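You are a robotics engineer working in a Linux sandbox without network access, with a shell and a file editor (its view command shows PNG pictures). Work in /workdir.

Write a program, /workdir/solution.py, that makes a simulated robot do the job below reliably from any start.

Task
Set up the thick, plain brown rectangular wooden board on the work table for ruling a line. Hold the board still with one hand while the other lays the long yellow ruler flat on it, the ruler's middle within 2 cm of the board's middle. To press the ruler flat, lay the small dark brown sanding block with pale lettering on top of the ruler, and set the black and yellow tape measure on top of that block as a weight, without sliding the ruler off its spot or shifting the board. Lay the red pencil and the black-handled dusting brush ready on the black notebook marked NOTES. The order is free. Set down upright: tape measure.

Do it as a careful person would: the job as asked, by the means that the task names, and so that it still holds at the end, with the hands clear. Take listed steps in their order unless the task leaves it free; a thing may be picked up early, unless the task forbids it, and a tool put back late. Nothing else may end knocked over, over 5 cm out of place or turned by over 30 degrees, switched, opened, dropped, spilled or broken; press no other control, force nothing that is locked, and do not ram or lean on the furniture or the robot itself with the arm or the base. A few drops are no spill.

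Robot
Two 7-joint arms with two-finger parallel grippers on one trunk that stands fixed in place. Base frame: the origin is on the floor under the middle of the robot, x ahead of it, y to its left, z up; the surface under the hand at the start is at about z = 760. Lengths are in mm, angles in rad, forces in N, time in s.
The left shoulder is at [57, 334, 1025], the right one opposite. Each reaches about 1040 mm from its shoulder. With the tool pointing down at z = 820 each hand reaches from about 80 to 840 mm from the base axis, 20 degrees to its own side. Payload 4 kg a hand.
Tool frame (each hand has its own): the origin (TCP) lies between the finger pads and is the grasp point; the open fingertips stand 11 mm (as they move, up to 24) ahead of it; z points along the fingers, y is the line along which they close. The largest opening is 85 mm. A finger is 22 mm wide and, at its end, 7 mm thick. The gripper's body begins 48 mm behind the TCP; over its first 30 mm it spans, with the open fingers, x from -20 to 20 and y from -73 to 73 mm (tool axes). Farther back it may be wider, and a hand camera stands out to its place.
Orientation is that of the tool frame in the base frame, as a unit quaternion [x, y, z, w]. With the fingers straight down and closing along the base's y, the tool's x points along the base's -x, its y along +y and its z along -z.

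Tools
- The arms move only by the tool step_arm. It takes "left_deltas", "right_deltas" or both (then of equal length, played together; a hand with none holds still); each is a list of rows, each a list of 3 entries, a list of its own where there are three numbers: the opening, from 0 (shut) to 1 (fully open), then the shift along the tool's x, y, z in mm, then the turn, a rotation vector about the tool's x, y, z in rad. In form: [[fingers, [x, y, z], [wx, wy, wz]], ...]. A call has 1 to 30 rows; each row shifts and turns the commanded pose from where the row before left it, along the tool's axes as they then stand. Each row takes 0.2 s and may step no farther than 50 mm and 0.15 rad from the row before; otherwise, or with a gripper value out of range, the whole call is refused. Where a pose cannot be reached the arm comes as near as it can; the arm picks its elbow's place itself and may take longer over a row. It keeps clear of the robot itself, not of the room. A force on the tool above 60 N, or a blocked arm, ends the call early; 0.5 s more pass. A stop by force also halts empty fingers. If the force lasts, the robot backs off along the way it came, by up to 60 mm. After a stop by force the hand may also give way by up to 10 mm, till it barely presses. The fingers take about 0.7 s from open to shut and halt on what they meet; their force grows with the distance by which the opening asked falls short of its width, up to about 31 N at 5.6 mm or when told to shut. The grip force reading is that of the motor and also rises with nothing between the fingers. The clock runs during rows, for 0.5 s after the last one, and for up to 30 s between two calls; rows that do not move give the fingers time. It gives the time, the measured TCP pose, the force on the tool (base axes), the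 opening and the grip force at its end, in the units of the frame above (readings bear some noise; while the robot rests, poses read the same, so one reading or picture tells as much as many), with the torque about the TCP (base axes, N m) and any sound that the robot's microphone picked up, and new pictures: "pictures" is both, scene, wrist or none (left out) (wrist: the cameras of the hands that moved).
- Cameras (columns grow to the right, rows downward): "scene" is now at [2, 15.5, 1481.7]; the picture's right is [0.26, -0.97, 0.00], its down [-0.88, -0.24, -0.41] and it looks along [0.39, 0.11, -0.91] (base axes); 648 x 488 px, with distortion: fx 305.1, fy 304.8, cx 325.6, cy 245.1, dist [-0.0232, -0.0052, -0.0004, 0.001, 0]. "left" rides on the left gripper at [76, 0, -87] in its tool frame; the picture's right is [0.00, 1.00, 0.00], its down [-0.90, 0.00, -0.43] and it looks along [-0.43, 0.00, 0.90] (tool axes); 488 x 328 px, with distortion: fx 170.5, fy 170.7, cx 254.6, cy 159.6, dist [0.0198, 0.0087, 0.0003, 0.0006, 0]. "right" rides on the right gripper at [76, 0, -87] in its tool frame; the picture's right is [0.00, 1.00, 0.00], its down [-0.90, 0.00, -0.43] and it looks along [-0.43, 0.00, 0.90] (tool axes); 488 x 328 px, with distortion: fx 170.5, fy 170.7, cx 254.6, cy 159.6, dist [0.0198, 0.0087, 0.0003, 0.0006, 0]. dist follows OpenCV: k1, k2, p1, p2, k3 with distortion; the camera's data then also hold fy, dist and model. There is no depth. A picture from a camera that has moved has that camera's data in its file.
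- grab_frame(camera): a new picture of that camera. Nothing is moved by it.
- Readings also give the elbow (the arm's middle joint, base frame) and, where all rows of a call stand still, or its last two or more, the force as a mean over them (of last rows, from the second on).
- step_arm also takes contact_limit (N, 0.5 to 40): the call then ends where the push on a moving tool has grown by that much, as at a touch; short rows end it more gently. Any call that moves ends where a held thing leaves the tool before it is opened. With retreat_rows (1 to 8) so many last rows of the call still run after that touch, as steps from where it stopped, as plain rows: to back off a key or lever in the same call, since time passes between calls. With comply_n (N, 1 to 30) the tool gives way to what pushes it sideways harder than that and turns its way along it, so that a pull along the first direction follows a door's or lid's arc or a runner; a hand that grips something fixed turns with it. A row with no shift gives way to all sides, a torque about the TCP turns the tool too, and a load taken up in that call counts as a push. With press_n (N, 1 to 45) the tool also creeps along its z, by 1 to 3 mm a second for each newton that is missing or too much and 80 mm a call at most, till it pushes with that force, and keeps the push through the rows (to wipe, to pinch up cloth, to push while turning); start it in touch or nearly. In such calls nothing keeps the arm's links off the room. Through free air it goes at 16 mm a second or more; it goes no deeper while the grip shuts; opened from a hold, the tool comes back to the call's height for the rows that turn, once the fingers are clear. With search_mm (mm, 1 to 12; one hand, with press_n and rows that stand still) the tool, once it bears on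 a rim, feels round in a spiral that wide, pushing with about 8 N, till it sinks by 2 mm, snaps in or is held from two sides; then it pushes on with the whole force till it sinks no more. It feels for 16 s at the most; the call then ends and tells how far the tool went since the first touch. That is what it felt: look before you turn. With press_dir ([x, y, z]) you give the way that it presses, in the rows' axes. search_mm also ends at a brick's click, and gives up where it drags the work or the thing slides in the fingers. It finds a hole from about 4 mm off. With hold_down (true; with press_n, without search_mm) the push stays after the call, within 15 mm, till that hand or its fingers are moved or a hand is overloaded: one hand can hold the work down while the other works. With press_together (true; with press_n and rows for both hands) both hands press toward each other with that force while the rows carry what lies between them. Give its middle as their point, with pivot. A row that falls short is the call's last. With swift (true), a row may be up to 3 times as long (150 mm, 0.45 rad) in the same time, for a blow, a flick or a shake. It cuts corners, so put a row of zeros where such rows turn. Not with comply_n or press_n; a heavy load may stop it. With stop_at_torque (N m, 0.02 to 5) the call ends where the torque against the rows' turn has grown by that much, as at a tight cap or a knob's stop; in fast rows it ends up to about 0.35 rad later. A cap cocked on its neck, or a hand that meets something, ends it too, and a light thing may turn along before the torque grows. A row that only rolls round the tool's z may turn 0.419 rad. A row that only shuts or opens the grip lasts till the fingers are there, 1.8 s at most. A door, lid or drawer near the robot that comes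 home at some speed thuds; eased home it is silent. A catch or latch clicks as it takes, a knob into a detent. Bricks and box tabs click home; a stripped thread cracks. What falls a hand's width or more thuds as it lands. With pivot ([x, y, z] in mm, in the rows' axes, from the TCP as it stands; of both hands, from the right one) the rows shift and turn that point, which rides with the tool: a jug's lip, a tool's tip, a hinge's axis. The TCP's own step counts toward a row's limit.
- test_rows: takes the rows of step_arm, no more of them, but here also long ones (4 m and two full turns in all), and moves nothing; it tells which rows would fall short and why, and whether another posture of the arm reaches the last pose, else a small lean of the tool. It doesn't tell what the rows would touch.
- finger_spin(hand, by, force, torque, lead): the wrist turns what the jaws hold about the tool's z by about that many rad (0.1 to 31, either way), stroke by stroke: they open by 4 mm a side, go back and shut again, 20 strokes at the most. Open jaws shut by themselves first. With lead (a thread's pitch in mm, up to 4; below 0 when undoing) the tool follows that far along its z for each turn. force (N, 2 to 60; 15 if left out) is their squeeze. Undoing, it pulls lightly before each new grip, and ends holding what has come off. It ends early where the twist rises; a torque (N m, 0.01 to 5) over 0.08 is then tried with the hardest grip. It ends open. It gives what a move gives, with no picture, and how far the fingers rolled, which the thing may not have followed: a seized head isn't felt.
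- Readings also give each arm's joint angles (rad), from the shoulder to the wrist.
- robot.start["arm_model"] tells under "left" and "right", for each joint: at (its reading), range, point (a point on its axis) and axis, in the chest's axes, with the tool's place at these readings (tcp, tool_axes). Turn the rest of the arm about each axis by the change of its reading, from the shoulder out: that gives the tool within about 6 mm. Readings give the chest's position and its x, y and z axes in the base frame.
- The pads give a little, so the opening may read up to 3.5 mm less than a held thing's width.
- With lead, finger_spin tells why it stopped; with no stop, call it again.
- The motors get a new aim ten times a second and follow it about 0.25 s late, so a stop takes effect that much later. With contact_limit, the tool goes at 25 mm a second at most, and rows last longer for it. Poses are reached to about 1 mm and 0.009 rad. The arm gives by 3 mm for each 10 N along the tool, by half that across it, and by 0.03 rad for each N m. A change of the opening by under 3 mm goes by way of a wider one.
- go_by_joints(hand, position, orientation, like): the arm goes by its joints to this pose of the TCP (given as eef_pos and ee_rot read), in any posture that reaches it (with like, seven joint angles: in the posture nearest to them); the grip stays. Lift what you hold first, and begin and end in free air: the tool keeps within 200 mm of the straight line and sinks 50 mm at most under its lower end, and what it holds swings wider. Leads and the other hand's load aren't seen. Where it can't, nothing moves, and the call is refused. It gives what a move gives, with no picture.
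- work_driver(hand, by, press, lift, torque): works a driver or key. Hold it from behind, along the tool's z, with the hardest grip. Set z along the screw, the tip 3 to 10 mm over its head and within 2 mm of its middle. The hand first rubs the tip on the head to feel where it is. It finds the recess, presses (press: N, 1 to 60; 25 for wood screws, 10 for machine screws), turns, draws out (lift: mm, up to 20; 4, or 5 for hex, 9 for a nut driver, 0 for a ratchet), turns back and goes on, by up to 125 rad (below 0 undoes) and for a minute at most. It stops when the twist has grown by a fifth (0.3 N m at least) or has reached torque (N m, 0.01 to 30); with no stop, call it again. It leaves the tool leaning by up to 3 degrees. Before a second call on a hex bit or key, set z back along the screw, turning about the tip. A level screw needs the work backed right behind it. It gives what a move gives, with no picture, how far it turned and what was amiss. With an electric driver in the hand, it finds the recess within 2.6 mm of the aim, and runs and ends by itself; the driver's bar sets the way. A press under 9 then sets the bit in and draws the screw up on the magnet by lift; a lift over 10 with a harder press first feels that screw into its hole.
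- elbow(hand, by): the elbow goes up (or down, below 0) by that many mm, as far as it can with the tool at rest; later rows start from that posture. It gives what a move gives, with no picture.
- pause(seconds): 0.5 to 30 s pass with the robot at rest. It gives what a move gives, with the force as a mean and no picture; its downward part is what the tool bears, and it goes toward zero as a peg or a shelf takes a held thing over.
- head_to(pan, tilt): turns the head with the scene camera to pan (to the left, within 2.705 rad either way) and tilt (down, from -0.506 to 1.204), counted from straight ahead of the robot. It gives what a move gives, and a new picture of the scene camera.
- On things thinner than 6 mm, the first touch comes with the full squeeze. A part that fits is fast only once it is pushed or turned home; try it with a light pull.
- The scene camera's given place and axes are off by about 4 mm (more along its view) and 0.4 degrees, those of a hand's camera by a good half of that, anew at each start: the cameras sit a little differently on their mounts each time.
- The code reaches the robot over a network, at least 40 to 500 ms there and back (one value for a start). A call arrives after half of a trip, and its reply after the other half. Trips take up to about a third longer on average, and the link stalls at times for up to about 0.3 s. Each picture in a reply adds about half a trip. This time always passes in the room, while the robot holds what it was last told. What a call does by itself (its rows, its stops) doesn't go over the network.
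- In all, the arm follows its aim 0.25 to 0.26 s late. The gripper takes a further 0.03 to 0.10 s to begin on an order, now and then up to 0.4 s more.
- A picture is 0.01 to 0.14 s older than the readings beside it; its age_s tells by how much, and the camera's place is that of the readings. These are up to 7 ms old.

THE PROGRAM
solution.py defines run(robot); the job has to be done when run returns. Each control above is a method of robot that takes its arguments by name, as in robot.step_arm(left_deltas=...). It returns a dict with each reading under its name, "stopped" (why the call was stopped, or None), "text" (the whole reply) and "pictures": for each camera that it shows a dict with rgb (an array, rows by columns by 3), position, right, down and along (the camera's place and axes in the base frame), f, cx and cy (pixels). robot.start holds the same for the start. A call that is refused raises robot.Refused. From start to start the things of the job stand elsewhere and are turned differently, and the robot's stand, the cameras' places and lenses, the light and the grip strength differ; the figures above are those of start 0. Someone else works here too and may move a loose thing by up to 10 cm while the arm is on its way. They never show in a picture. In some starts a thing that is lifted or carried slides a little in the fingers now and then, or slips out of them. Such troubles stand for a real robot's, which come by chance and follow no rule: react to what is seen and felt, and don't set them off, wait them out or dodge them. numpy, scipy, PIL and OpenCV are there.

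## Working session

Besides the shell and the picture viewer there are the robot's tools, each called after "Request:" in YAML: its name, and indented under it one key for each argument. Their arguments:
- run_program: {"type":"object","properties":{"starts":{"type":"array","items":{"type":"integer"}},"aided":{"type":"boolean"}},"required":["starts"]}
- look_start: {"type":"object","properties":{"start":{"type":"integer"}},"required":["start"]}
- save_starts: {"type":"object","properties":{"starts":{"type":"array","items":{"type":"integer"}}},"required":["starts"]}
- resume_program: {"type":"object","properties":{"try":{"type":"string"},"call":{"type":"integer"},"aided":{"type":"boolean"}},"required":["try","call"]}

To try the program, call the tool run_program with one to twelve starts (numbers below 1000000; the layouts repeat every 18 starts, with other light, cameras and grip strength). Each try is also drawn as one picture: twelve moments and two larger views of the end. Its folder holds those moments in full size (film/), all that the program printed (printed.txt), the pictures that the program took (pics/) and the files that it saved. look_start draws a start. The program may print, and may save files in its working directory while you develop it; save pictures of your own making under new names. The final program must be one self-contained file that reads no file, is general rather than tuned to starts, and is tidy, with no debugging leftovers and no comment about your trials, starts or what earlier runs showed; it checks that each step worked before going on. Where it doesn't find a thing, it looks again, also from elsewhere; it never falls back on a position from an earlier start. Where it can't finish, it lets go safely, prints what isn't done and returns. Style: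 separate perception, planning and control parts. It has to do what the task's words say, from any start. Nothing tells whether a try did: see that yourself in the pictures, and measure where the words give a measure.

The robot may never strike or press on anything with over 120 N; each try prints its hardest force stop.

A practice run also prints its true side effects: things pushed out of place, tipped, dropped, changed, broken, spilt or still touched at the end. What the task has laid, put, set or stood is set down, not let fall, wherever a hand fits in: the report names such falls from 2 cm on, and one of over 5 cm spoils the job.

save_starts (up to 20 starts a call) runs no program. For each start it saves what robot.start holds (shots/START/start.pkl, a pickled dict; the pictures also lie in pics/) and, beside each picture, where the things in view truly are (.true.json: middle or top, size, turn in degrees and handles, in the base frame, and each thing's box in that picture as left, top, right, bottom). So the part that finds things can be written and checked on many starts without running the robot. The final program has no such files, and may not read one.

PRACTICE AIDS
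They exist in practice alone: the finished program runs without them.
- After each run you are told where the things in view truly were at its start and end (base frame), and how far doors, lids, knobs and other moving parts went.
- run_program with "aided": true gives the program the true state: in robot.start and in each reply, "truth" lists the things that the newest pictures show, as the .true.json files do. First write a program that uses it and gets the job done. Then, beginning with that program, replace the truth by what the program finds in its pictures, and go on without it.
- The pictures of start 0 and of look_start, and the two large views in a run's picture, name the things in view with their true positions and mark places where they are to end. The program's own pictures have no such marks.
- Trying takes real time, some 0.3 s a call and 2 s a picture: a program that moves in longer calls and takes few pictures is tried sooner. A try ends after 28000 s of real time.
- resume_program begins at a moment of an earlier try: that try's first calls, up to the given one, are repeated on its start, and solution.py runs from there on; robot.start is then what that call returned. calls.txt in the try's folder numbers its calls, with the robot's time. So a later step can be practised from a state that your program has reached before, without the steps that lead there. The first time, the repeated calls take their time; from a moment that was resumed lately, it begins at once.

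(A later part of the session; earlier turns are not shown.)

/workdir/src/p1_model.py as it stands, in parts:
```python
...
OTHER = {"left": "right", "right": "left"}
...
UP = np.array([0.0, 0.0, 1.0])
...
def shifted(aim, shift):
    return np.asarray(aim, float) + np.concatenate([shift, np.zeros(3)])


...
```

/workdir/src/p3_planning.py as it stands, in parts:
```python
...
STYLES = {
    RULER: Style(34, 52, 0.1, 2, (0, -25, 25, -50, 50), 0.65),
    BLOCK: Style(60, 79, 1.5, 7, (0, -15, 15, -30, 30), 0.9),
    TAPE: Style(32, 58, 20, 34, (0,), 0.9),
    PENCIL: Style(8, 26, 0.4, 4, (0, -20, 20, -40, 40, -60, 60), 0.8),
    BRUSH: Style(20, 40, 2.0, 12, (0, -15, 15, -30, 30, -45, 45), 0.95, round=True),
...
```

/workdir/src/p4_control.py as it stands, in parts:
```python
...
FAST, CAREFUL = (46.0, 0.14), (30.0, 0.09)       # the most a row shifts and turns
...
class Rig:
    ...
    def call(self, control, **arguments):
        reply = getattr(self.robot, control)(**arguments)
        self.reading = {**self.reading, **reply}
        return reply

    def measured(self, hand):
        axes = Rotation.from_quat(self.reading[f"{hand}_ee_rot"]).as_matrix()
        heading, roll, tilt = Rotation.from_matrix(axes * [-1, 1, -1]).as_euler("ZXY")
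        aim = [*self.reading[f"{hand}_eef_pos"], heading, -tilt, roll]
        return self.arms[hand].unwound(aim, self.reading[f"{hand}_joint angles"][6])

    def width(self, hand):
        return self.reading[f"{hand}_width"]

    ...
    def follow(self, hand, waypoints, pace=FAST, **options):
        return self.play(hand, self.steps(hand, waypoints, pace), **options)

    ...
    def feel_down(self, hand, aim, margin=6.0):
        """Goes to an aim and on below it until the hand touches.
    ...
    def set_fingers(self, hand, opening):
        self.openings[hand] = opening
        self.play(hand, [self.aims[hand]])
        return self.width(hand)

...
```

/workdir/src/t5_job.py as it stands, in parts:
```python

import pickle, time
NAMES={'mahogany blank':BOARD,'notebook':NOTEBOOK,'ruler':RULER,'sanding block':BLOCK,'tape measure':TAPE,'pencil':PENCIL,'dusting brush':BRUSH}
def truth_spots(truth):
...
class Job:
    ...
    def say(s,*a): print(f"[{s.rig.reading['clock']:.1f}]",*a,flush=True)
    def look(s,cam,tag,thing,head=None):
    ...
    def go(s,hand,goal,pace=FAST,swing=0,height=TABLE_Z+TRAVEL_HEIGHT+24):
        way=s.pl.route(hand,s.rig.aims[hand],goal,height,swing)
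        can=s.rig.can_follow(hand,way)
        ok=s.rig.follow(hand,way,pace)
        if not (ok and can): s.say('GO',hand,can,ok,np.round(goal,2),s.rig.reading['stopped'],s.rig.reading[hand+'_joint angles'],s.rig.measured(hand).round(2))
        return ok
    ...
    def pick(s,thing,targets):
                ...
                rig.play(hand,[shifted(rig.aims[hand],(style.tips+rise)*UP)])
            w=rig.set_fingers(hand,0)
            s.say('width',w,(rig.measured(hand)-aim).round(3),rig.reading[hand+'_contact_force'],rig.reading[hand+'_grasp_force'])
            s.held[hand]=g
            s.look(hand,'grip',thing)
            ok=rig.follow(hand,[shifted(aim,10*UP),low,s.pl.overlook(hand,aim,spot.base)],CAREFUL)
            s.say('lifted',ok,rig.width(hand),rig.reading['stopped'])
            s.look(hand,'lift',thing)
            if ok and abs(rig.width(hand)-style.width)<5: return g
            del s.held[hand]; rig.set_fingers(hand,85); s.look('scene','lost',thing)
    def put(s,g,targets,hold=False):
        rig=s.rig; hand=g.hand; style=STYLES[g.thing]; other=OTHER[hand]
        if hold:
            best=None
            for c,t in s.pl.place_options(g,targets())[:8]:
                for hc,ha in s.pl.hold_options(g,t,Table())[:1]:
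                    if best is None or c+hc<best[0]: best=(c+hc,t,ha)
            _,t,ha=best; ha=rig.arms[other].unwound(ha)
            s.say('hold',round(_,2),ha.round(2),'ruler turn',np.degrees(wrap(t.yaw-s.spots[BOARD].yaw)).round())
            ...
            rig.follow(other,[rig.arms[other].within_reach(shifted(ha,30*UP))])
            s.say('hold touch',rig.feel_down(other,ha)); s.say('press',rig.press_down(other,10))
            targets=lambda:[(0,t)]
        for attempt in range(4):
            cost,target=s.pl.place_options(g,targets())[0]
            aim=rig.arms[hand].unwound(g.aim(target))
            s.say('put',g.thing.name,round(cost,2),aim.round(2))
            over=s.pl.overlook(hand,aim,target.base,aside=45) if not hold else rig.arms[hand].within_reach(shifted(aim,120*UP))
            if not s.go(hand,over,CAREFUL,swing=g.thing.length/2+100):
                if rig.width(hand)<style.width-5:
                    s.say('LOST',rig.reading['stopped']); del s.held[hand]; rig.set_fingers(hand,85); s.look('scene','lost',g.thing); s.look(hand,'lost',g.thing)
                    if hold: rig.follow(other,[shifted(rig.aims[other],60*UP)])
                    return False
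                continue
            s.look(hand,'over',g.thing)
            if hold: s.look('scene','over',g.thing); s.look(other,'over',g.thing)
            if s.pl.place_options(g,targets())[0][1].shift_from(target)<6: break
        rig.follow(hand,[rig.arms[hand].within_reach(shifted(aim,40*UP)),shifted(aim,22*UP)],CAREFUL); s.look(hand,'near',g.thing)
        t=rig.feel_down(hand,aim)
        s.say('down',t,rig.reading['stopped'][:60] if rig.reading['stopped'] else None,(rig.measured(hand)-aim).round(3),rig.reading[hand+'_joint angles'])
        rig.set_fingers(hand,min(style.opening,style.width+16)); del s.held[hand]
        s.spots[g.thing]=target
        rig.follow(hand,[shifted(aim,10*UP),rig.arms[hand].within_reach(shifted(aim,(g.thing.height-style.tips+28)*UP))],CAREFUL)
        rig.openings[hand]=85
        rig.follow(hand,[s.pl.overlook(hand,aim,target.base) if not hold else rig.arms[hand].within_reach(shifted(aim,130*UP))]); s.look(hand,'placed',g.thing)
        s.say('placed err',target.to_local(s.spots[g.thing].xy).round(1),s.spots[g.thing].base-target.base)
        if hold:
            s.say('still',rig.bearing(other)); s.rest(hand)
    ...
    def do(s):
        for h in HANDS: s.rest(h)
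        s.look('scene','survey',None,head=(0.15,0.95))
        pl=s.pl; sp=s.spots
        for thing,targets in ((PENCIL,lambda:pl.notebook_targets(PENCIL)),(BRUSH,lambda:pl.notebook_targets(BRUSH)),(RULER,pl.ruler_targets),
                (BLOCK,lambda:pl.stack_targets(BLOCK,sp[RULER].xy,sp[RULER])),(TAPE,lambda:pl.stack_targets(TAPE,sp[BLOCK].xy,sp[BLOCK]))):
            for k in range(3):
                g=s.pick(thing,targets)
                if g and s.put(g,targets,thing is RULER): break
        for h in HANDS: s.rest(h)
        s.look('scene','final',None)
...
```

Request:
run_program:
  starts: [0,8]
  aided: true

```text
start 0: the program ran to its end; ended at 330 s after 220 calls; force stops 0; side effects: stock ruler was dropped, not set down; ruler was let fall 12 cm into its place; picture: runs/005_start0/film.png
truly, at the start (base frame, mm): ruler middle [226.0, 494.0, 761.0], turned -90.0 degrees; mahogany blank middle [309.0, 138.0, 775.0], turned -85.0 degrees; sanding block middle [785.0, -280.0, 766.0], turned -86.0 degrees; tape measure middle [368.0, 338.0, 793.0], turned -111.0 degrees; pencil middle [403.0, -4.0, 764.0], turned -169.0 degrees; notebook middle [362.0, -157.0, 766.0], turned 61.0 degrees; dusting brush middle [647.0, 157.0, 771.0], turned -15.0 degrees; oil spray button middle [660.0, -150.0, 877.0], slid to -0.0 (shut 0.0, open 5.0); fretboard oil bottle middle [660.0, -150.0, 813.0], turned 175.0 degrees; microfibre cloth middle [591.0, -94.0, 778.0], its own corners [[521.0, -35.0, 793.0], [537.0, -167.0, 763.0], [678.0, -109.0, 777.0], [642.0, -43.0, 786.0]], 43% lying open; parts box lid middle [710.0, -138.0, 783.0], turned -84.0 degrees; small parts box middle [710.0, -138.0, 770.0], turned -84.0 degrees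; wax block middle [738.0, -165.0, 770.0], turned -90.0 degrees; wrench case lid middle [620.0, 357.0, 765.0], turned to 180.0 degrees (shut 0.0, open 180.0); long hex key middle [635.0, 333.0, 766.0], turned -67.0 degrees; guitar pick middle [619.0, 363.0, 764.0], turned -85.0 degrees
truly, at the end (base frame, mm): ruler middle [300.0, 111.0, 791.0], turned -23.0 degrees; mahogany blank middle [309.0, 138.0, 775.0], turned -85.0 degrees; sanding block middle [304.0, 115.0, 799.0], turned -114.0 degrees; tape measure middle [304.0, 114.0, 839.0], turned 156.0 degrees; pencil middle [375.0, -133.0, 777.0], turned 151.0 degrees; notebook middle [362.0, -157.0, 766.0], turned 61.0 degrees; dusting brush middle [350.0, -182.0, 784.0], turned -29.0 degrees
truly, parts that move: oil spray button slides from 0 (shut) to 5 (open) mm: -0 at the start, -0 to -0 on the way, -0 at the end; wrench case lid turns from 0 (shut) to 180 (open) degrees: 180 at the start, 180 to 180 on the way, 180 at the end; file case lid turns from 0 (shut) to 180 (open) degrees: 180 at the start, 180 to 180 on the way, 180 at the end; winder chuck turns from 0 (shut) to 360 (open) degrees: -0 at the start, -0 to -0 on the way, -0 at the end; sanitiser lid turns from 0 (shut) to 100 (open) degrees: -0 at the start, -0 to -0 on the way, -0 at the end; sanitiser start button slides from 0 (shut) to 1 (open) mm: -0 at the start, -0 to -0 on the way, -0 at the end; sixth tuning peg turns from 0 (shut) to 360 (open) degrees: 0 at the start, 0 to 0 on the way, 0 at the end; fifth tuning peg turns from 0 (shut) to 360 (open) degrees: 0 at the start, 0 to 0 on the way, 0 at the end
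w 0.3
[230.8]    inhand ruler [-27.7  -2.6] -22.5 tilt 180 w 0.3
[235.2] down 2.105856472798905 stopped in row 8 (left hand): the force on the tool changed  [-0.793 -0.303  2.106  0.005 -0.004  0.007] [0.449, 0.405, -0.126, 2.344, -0.234, 0.305, -2.005]
[239.1]    MOVED ruler [309. 138.] [300. 111.] -118 at placed ruler
[239.1] placed err [-26.1  11.3] 0.0
[240.7] still 9.84
[246.3] pick sanding block 0.4 right [ 3.14 -0.08  0.    0.  ] plan s 0.1
[257.6] touch 2.7504692761376646 [-8.960e-01  4.770e-01 -4.302e+00 -4.000e-03 -8.000e-03  3.000e-03] [0.054, 1.223, -0.059, 0.62, 0.065, 1.213, -0.024]
[260.4] width 60.2 [-0.996  0.577  2.598 -0.004 -0.006  0.003] [-0.2, -0.6, 1.2] 30.9
[260.4]    inhand sanding block [1.  0.4] -2.1 tilt 0 w 60.2
[262.7] lifted True 60.2 None
[262.7]    inhand sanding block [ 1.3 -0.5] -2.7 tilt 1 w 60.2
[262.7] put sanding block 0.15 [ 2.9898e+02  1.1143e+02  8.1380e+02 -3.5400e+00 -8.0000e-02  0.0000e+00]
[268.9]    inhand sanding block [ 0.5 -0.3] -10.6 tilt 4 w 60.2
[271.0]    inhand sanding block [0.3 0.6] -10.9 tilt 4 w 60.2
[273.4] down 16.897697418087205 stopped in row 5 (right hand): the force on the tool changed [ 1.3190e+00  1.4680e+00  1.6898e+01 -1.0000e-03  6.0000e-03 -7.0000e-03] [1.124, 0.688, 0.014, 1.618, 0.086, 0.829, -1.573]
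[278.0]    MOVED sanding block [300. 111.] [304. 115.] -1 at placed sanding block
[278.0] placed err [2.1 5.2] 0.0
[278.0] pick tape measure 0.15 left [0. 0. 0. 0.] plan s 0.0
[295.2] width 32.2 [-5.000e-01 -7.000e-01 -1.508e+00 -3.000e-03 -1.000e-03  3.000e-03] [0.1, -0.2, 0.3] 30.4
[295.2]    inhand tape measure [-0.8  0.2] 1.0 tilt 0 w 32.2
[297.9] lifted True 21.5 None
[297.9]    inhand tape measure [-0.9 -1.3] -150.0 tilt 1 w 21.5
[300.0] pick tape measure 0.15 left [0. 0. 0. 0.] plan s 0.0
[309.6] width 32.1 [ 5.000e-01 -1.500e+00 -1.008e+00 -3.000e-03 -2.000e-03  1.000e-03] [0.2, -0.1, -0.5] 31.0
[309.6]    inhand tape measure [-1.6 -0.1] 0.5 tilt 1 w 32.1
[312.0] lifted True 32.1 None
[312.0]    inhand tape measure [-0.7 -0.2] 0.9 tilt 1 w 32.1
[312.0] put tape measure 0.03 [304.   115.   849.41   2.72   0.     0.  ]
[317.3]    inhand tape measure [-1.3 -0.3] -5.0 tilt 1 w 32.1
[319.4]    inhand tape measure [-1.4  0.4] -4.7 tilt 1 w 32.1
[321.9] down 5.692307692307736 stopped in row 5 (left hand): the force on the tool changed  [-1.300e+00 -8.000e-01  5.692e+00 -2.000e-03 -2.000e-03 -0.000e+00] [0.674, 0.347, -0.061, 2.176, 0.035, 0.618, -0.34]
[326.3] placed err [-0.4  0.9] 0.0

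start 8: the program ran to its end; ended at 279 s after 185 calls; force stops 0; side effects: none; picture: runs/005_start8/film.png
truly, at the start (base frame, mm): ruler middle [848.0, 497.0, 761.0], turned -135.0 degrees; mahogany blank middle [674.0, 152.0, 775.0], turned -44.0 degrees; sanding block middle [746.0, -435.0, 766.0], turned -131.0 degrees; tape measure middle [682.0, 312.0, 793.0], turned 173.0 degrees; pencil middle [566.0, 135.0, 764.0], turned 139.0 degrees; notebook middle [538.0, -40.0, 766.0], turned 36.0 degrees; dusting brush middle [958.0, -28.0, 771.0], turned -60.0 degrees; oil spray button middle [750.0, -255.0, 877.0], slid to -0.0 (shut 0.0, open 5.0); microfibre cloth middle [741.0, -166.0, 778.0], its own corners [[732.0, -74.0, 793.0], [650.0, -179.0, 763.0], [792.0, -238.0, 777.0], [813.0, -166.0, 786.0]], 43% lying open; fretboard oil bottle middle [750.0, -255.0, 813.0], turned 130.0 degrees; file case lid middle [855.0, -94.0, 763.0], turned to 180.0 degrees (shut 0.0, open 180.0); guitar pick middle [841.0, -318.0, 763.0], turned -75.0 degrees; gauge wallet middle [889.0, -213.0, 761.0], turned -135.0 degrees; file case middle [896.0, -135.0, 766.0], turned -135.0 degrees; nut file middle [882.0, -128.0, 766.0], turned -134.0 degrees; radius gauge middle [886.0, -245.0, 765.0], turned -70.0 degrees
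truly, at the end (base frame, mm): ruler middle [675.0, 153.0, 791.0], turned 136.0 degrees; mahogany blank middle [674.0, 152.0, 775.0], turned -44.0 degrees; sanding block middle [674.0, 154.0, 799.0], turned -134.0 degrees; tape measure middle [673.0, 153.0, 839.0], turned 136.0 degrees; pencil middle [516.0, -56.0, 777.0], turned 126.0 degrees; notebook middle [538.0, -40.0, 766.0], turned 36.0 degrees; dusting brush middle [562.0, -26.0, 784.0], turned -55.0 degrees
truly, parts that move: oil spray button slides from 0 (shut) to 5 (open) mm: -0 at the start, -0 to -0 on the way, -0 at the end; file case lid turns from 0 (shut) to 180 (open) degrees: 180 at the start, 180 to 180 on the way, 180 at the end; wrench case lid turns from 0 (shut) to 180 (open) degrees: 180 at the start, 180 to 180 on the way, 180 at the end; sanitiser lid turns from 0 (shut) to 100 (open) degrees: -0 at the start, -0 to -0 on the way, -0 at the end; winder chuck turns from 0 (shut) to 360 (open) degrees: -0 at the start, -0 to -0 on the way, -0 at the end; sixth tuning peg turns from 0 (shut) to 360 (open) degrees: 0 at the start, 0 to 0 on the way, 0 at the end; fifth tuning peg turns from 0 (shut) to 360 (open) degrees: 0 at the start, 0 to 0 on the way, 0 at the end; fourth tuning peg turns from 0 (shut) to 360 (open) degrees: 0 at the start, 0 to 0 on the way, 0 at the end
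ing left the tool; the commanded pose is now the measured one
[175.3]    inhand sanding block [59.7  2.2] -112.8 tilt 0 w 0.0
[177.5] pick sanding block 1.8 right [ 3.14 -0.56  0.    0.  ] plan s 0.2
[182.6]    MOVED sanding block [ 746. -432.] [ 675. -407.] 3 at low sanding block
[182.6] pick sanding block 1.8 right [ 3.14 -0.56  0.    0.  ] plan s 0.2
[195.6] touch 0.3173931836088286 [ 1.510e+00  3.420e-01 -5.902e+00  5.000e-03  2.000e-03 -0.000e+00] [0.297, 0.864, 0.403, 1.763, 0.389, 0.124, -1.077]
[198.5] width 60.1 [ 1.21  -0.558  0.398  0.005  0.002 -0.   ] [0.3, 1.3, -0.6] 29.0
[198.5]    inhand sanding block [-1.3 -0.3] -0.9 tilt 0 w 60.1
[201.2] lifted False 0.2 stopped in row 8 (right hand): the held thing left the tool; the commanded pose is now the measured one
[201.2]    inhand sanding block [63.1 -3.1] -128.2 tilt 0 w 0.2
[203.4] pick sanding block 1.8 left [ 3.14 -0.88  0.    0.  ] plan s 0.3
[222.9] touch 0.39512667613553276 [-6.660e-01 -2.800e-02 -4.654e+00  1.000e-03  3.000e-03 -1.000e-03] [0.86, 1.428, -0.342, 0.545, 1.016, 0.431, -0.82]
[225.7] width 60.1 [-0.766  0.072  0.446  0.002 -0.002 -0.   ] [0.3, -0.4, 0.5] 28.7
[225.7]    inhand sanding block [0.6 0.4] 0.1 tilt 0 w 60.1
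[228.9] lifted True 60.1 None
[228.9]    inhand sanding block [ 0.5 -1.1] -0.0 tilt 0 w 60.1
[228.9] put sanding block 0.08 [668.39 159.38 814.75   2.37  -0.88   0.  ]
[234.4]    inhand sanding block [ 0.8 -0.7] -4.2 tilt 1 w 60.1
[237.4]    inhand sanding block [ 0.3 -0.6] -3.6 tilt 1 w 60.1
[241.4] down 3.8458200081587393 stopped in row 6 (left hand): the force on the tool changed  [-7.910e-01  9.170e-01  3.846e+00  5.000e-03  1.000e-03  4.000e-03] [0.546, 1.009, 0.838, 1.92, 1.065, -1.189, -0.845]
[245.8] placed err [-0.7 -0.7] 0.0
[245.8] pick tape measure 0.06 left [0. 0. 0. 0.] plan s 0.0
[257.5] width 31.9 [ 0.6   -0.2    0.392 -0.006  0.    -0.006] [-0.1, 0.3, 0.0] 28.8
[257.5]    inhand tape measure [ 0.6 -0.1] -0.9 tilt 0 w 31.9
[260.3] lifted True 31.9 None
[260.3]    inhand tape measure [ 2.2 -0.1] -7.3 tilt 1 w 31.9
[260.3] put tape measure 0.05 [674.   153.   849.41   2.37   0.     0.  ]
[263.5]    inhand tape measure [ 1.5 -1. ] -7.3 tilt 1 w 31.9
[265.9]    inhand tape measure [1.5 0.3] -7.1 tilt 1 w 31.9
[269.4] down 7.592307692307713 stopped in row 3 (left hand): the force on the tool changed  [-4.000e-01 -4.000e-01  7.592e+00 -5.000e-03  4.000e-03 -0.000e+00] [0.668, 1.129, 1.121, 0.979, 2.187, -1.484, -2.19]
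[273.2] placed err [0.7 0.7] 0.0
```

```bash
cd /workdir; cut -c1-130 runs/005_start0/printed.txt | sed 's/stopped in row//; s/the force on the tool changed//' | head -75; echo ======; grep -E 'inhand|MOVED|lifted|LOST|GO|pick|hold|press|still' runs/005_start8/printed.txt | cut -c1-130 | head -42
```

```text
[17.4] pick pencil 0.14 left [0. 0. 0. 0.] plan s 0.2
[29.2] touch -0.21538461538455067 [ 0.2    0.3   -0.967  0.     0.002 -0.   ] [0.326, 0.88, -0.731, 1.71, 0.749, 0.853, -1.587]
[31.5] width 7.6 [ 0.3   -0.6    0.233  0.    -0.     0.   ] [-0.6, 0.1, -0.2] 30.7
[31.5]    inhand pencil [ 0.2 -0.6] -0.2 tilt 1 w 7.6
[34.0] lifted True 7.6 None
[34.0]    inhand pencil [0.3 0.6] 0.1 tilt 1 w 7.6
[34.0] put pencil 0.05 [ 375.09 -133.39  797.67    2.64    0.      0.  ]
[37.2]    inhand pencil [0.  0.1] 0.1 tilt 1 w 7.6
[39.7]    inhand pencil [0.5 0.6] -0.0 tilt 1 w 7.6
[44.5] down 0.13333333333332575  10 (left hand):  [-0.39   0.385  0.133  0.001  0.001 -
[48.5] placed err [ 0.3 -0.3] 0.0
[48.5] pick dusting brush 0.06 left [3.14 0.   0.   0.  ] plan s 0.4
[59.9] touch 1.553846153846166 [-7.000e-01 -5.000e-01 -2.015e+00  3.000e-03  2.000e-03 -2.000e-03] [-0.065, 1.136, -0.848, 1.148, 
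[62.2] width 17.7 [-0.8   -0.3    1.985  0.003  0.002 -0.004] [0.1, -0.7, 0.9] 31.2
[62.2]    inhand dusting brush [ 1.  -0.5] -3.0 tilt 1 w 17.7
[64.5] lifted True 17.7 None
[64.5]    inhand dusting brush [ 1.6 -0.2] -3.1 tilt 1 w 17.7
[64.5] put dusting brush 0.06 [ 348.91 -180.61  799.12    2.64    0.      0.  ]
[69.4]    inhand dusting brush [1.1 0.5] -2.7 tilt 1 w 17.7
[71.8]    inhand dusting brush [0.7 0.4] -1.9 tilt 0 w 17.7
[76.0] down 1.9846153846153811  7 (left hand):   [ 0.59  -0.085  1.985  0.003 -0.002 -0
[80.0] placed err [ 1.6 -0.7] -3.0
[80.0] pick ruler 0.73 left [0.   0.16 0.   0.  ] plan s 0.1
[91.7] touch 0.34290646226440913 [ 1.000e-01 -4.860e-01 -2.594e+00  0.000e+00  1.000e-03  0.000e+00] [-1.108, 0.518, -0.269, 2.426
[94.5] width 34.2 [-0.8   -0.386  0.006  0.     0.001  0.   ] [0.2, 0.1, -0.3] 31.2
[94.5]    inhand ruler [-0.4 -0.2] -0.5 tilt 0 w 34.2
[97.1] lifted True 34.2 None
[97.1]    inhand ruler [-0.7  0.5] 0.1 tilt 0 w 34.2
[97.1] hold 2.06 [ 3.7064e+02  5.5220e+01  8.1618e+02 -3.6700e+00  6.0000e-01  0.0000e+00] ruler turn 0.0
[103.0]    inhand ruler [0.  0.3] -0.6 tilt 0 w 34.2
[110.4] hold touch -0.28418908815967825
[114.1] press 9.87
[114.1] put ruler 0.52 [3.0939e+02 1.3350e+02 8.1479e+02 4.8000e+00 1.6000e-01 0.0000e+00]
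[118.0] GO left True False [3.0939e+02 1.3350e+02 9.3479e+02 4.8000e+00 1.6000e-01 0.0000e+00]  14 (left hand): the 
[118.0] LOST  14 (left hand): the held thing left the tool; the commanded pose is now the measured one
[119.7]    MOVED ruler [225. 519.] [333. 146.] 2 at lost ruler
[121.8] pick ruler 2.31 right [0.   0.16 0.   0.  ] plan s 0.2
[137.2] touch -0.05709353773568182 [ 2.420e-01 -8.890e-01 -2.994e+00  4.000e-03 -3.000e-03  1.000e-03] [0.764, 0.993, -0.679, 1.26
[140.1] width 33.9 [-0.458  0.111 -0.194 -0.001 -0.003  0.002] [0.3, -0.1, -0.5] 30.3
[140.1]    inhand ruler [0.1 0.5] -0.3 tilt 180 w 33.9
[142.3] lifted True 33.9 None
[142.3]    inhand ruler [ 0.2 -0.3] -0.7 tilt 180 w 33.9
[142.3] hold 1.7 [3.5170e+02 2.3328e+02 8.1618e+02 4.1900e+00 6.0000e-01 0.0000e+00] ruler turn -170.0
[146.7]    inhand ruler [ 0.2 -0.5] -0.1 tilt 180 w 33.9
[153.9] hold touch -0.384189088159701
[157.5] press 10.69
[157.5] put ruler 0.66 [ 3.0783e+02  1.4236e+02  8.1479e+02 -4.4500e+00  1.6000e-01  0.0000e+00]
[160.3] GO right True False [ 3.0783e+02  1.4236e+02  9.3479e+02 -4.4500e+00  1.6000e-01  0.0000e+00]  10 (right han
[160.3] LOST  10 (right hand): the held thing left the tool; the commanded pose is now the measured one
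[161.9]    MOVED ruler [330. 165.] [350. 138.] 35 at lost ruler
[164.0] pick ruler 2.27 left [3.14 0.16 0.   0.  ] plan s 0.2
[180.5] touch 0.14290646226436365 [ 1.217e+00  5.950e-01 -2.794e+00  4.000e-03 -2.000e-03  2.000e-03] [0.272, 0.616, -0.483, 2.007
[183.3] width 33.8 [ 0.817  0.795 -0.194  0.002 -0.003 -0.   ] [0.1, 0.2, -0.1] 30.9
[183.3]    inhand ruler [-0.1  0.3] -0.3 tilt 0 w 33.8
[185.9] lifted False 0.1  6 (left hand): the held thing left the tool; the commanded pose is now the measured one
[185.9]    inhand ruler [-9.8  4.1] -121.0 tilt 0 w 0.1
[188.1] pick ruler 2.28 left [3.14 0.16 0.   0.  ] plan s 0.2
[196.6] touch -0.15709353773559087 [-3.110e-01 -1.480e-01 -3.094e+00  5.000e-03 -1.000e-03  2.000e-03] [0.293, 0.628, -0.487, 1.98
[199.5] width 34.1 [-0.311 -0.148  0.306  0.004 -0.002 -0.   ] [-0.5, -0.4, 0.9] 30.6
[199.5]    inhand ruler [0.  0.3] 0.2 tilt 0 w 34.1
[201.9] lifted True 34.1 None
[201.9]    inhand ruler [-0.4  0.2] -0.6 tilt 0 w 34.1
[201.9] hold 2.06 [ 3.7064e+02  5.5220e+01  8.1618e+02 -3.6700e+00  6.0000e-01  0.0000e+00] ruler turn -180.0
[207.8]    inhand ruler [-0.4  0.3] -0.3 tilt 0 w 34.1
[216.1] hold touch -0.384189088159701
[219.7] press 9.81
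[219.7] put ruler 0.52 [3.0939e+02 1.3350e+02 8.1479e+02 4.8000e+00 1.6000e-01 0.0000e+00]
[227.8]    inhand ruler [-27.1  -1.5] -120.0 tilt 180 w 0.3
[227.8]    inhand ruler [-27.1  -1.5] -120.0 tilt 180 w 0.3
[227.8]    inhand ruler [-27.1  -1.5] -120.0 tilt 180 w 0.3
[230.8]    inhand ruler [-27.7  -2.6] -22.5 tilt 180 w 0.3
[235.2] down 2.105856472798905  8 (left hand):   [-0.793 -0.303  2.106  0.005 -0.004  0
[239.1]    MOVED ruler [309. 138.] [300. 111.] -118 at placed ruler
[239.1] placed err [-26.1  11.3] 0.0
[240.7] still 9.84
======
[13.7] pick pencil 1.57 left [ 0.  0.  0. 60.] plan s 0.2
[27.8]    inhand pencil [-0.8  0.3] -0.4 tilt 1 w 7.0
[30.2] lifted True 0.1 None
[30.2]    inhand pencil [  9.6 -15.2] -150.4 tilt 171 w 0.1
[32.4] pick pencil 1.57 left [ 0.  0.  0. 60.] plan s 0.2
[44.1]    inhand pencil [ 1.2 -0.3] -0.2 tilt 171 w 7.7
[46.7] lifted True 7.7 None
[46.7]    inhand pencil [0.9 0.1] -0.9 tilt 171 w 7.7
[49.7]    inhand pencil [ 1.1 -1. ] -0.5 tilt 172 w 7.7
[52.1]    inhand pencil [ 0.4 -0.1] -1.3 tilt 172 w 7.7
[61.2] pick dusting brush 5.51 left [  3.14  -0.8   -0.3  -45.  ] plan s 0.2
[75.7]    inhand dusting brush [1.1 0.5] -0.1 tilt 1 w 19.6
[78.9] lifted True 19.6 None
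[78.9]    inhand dusting brush [ 1.7 -0.1] -0.4 tilt 1 w 19.6
[83.0]    inhand dusting brush [1.5 0.2] -1.0 tilt 1 w 19.6
[85.8]    inhand dusting brush [0.6 0.1] 0.5 tilt 1 w 19.6
[95.2] pick ruler 0.85 left [ 0.   -0.48  0.    0.  ] plan s 0.1
[112.1]    inhand ruler [0.1 0.4] -0.4 tilt 0 w 34.0
[114.6] lifted True 34.0 None
[114.6]    inhand ruler [ 0.1 -0.6] -1.2 tilt 0 w 34.0
[114.6] hold 0.85 [ 7.0168e+02  5.1830e+01  8.1618e+02 -4.7100e+00  6.0000e-01  0.0000e+00] ruler turn -180.0
[120.8]    inhand ruler [-0.  -0.3] -0.2 tilt 0 w 34.0
[127.8] hold touch -0.384189088159701
[131.5] press 9.69
[136.5]    inhand ruler [0.5 0.4] -1.0 tilt 0 w 34.0
[136.5]    inhand ruler [0.5 0.4] -1.0 tilt 0 w 34.0
[136.5]    inhand ruler [0.5 0.4] -1.0 tilt 0 w 34.0
[139.4]    inhand ruler [ 0.4 -0.1] 0.3 tilt 0 w 34.0
[150.8] still 9.78
[157.6] pick sanding block 1.81 right [ 3.14 -0.56  0.    0.  ] plan s 0.2
[172.7]    inhand sanding block [ 0.2 -0.1] -0.1 tilt 0 w 60.2
[175.3] lifted False 0.0 stopped in row 7 (right hand): the held thing left the tool; the commanded pose is now the measured one
[175.3]    inhand sanding block [59.7  2.2] -112.8 tilt 0 w 0.0
[177.5] pick sanding block 1.8 right [ 3.14 -0.56  0.    0.  ] plan s 0.2
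[182.6]    MOVED sanding block [ 746. -432.] [ 675. -407.] 3 at low sanding block
[182.6] pick sanding block 1.8 right [ 3.14 -0.56  0.    0.  ] plan s 0.2
[198.5]    inhand sanding block [-1.3 -0.3] -0.9 tilt 0 w 60.1
[201.2] lifted False 0.2 stopped in row 8 (right hand): the held thing left the tool; the commanded pose is now the measured one
[201.2]    inhand sanding block [63.1 -3.1] -128.2 tilt 0 w 0.2
[203.4] pick sanding block 1.8 left [ 3.14 -0.88  0.    0.  ] plan s 0.3
[225.7]    inhand sanding block [0.6 0.4] 0.1 tilt 0 w 60.1
[228.9] lifted True 60.1 None
```

```bash
cd /workdir; python3 - <<'E'
s=open('src/t5_job.py').read()
s=s.replace("import pickle, time","import pickle, time\nnp.set_printoptions(suppress=True,linewidth=200)")
old=s[s.index("            if not s.go(hand,over,CAREFUL"):s.index("            if hold: s.look('scene','over'")]
new='''            ok=s.go(hand,over,CAREFUL,swing=g.thing.length/2+100)
            if s.lost(g,hold): return False
            if not ok: continue
            s.look(hand,'over',g.thing)
'''
s=s.replace(old,new)
s=s.replace("        t=rig.feel_down(hand,aim)\n","        if s.lost(g,hold): return False\n        t=rig.feel_down(hand,aim)\n        if s.lost(g,hold): return False\n")
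s=s.replace("    def put(s,","""    def lost(s,g,hold):
        rig=s.rig; hand=g.hand; why=rig.reading['stopped']; z=rig.measured(hand)[2]; r=rig.call('pause',seconds=0.5)
        if rig.width(hand)>STYLES[g.thing].width-5: return False
        s.say('LOST',why,z,r.get('sound')); del s.held[hand]; rig.set_fingers(hand,85); s.look('scene','lost',g.thing); s.look(hand,'lost',g.thing)
        if hold: rig.follow(OTHER[hand],[shifted(rig.aims[OTHER[hand]],60*UP)])
        return True
    def put(s,""")
s=s.replace("if ok and abs(rig.width(hand)-style.width)<5: return g\n            del s.held[hand]; rig.set_fingers(hand,85); s.look('scene','lost',thing)","if not s.lost(g,False): return g")
s=s.replace("for k in range(3):","for k in range(8):")
s=s.replace("""        reply = getattr""","""        reply = getattr""")
open('src/t5_job.py','w').write(s)
E
cat src/p1_model.py src/p3_planning.py src/p4_control.py src/t5_job.py > solution.py
```

```text
(no output)
```

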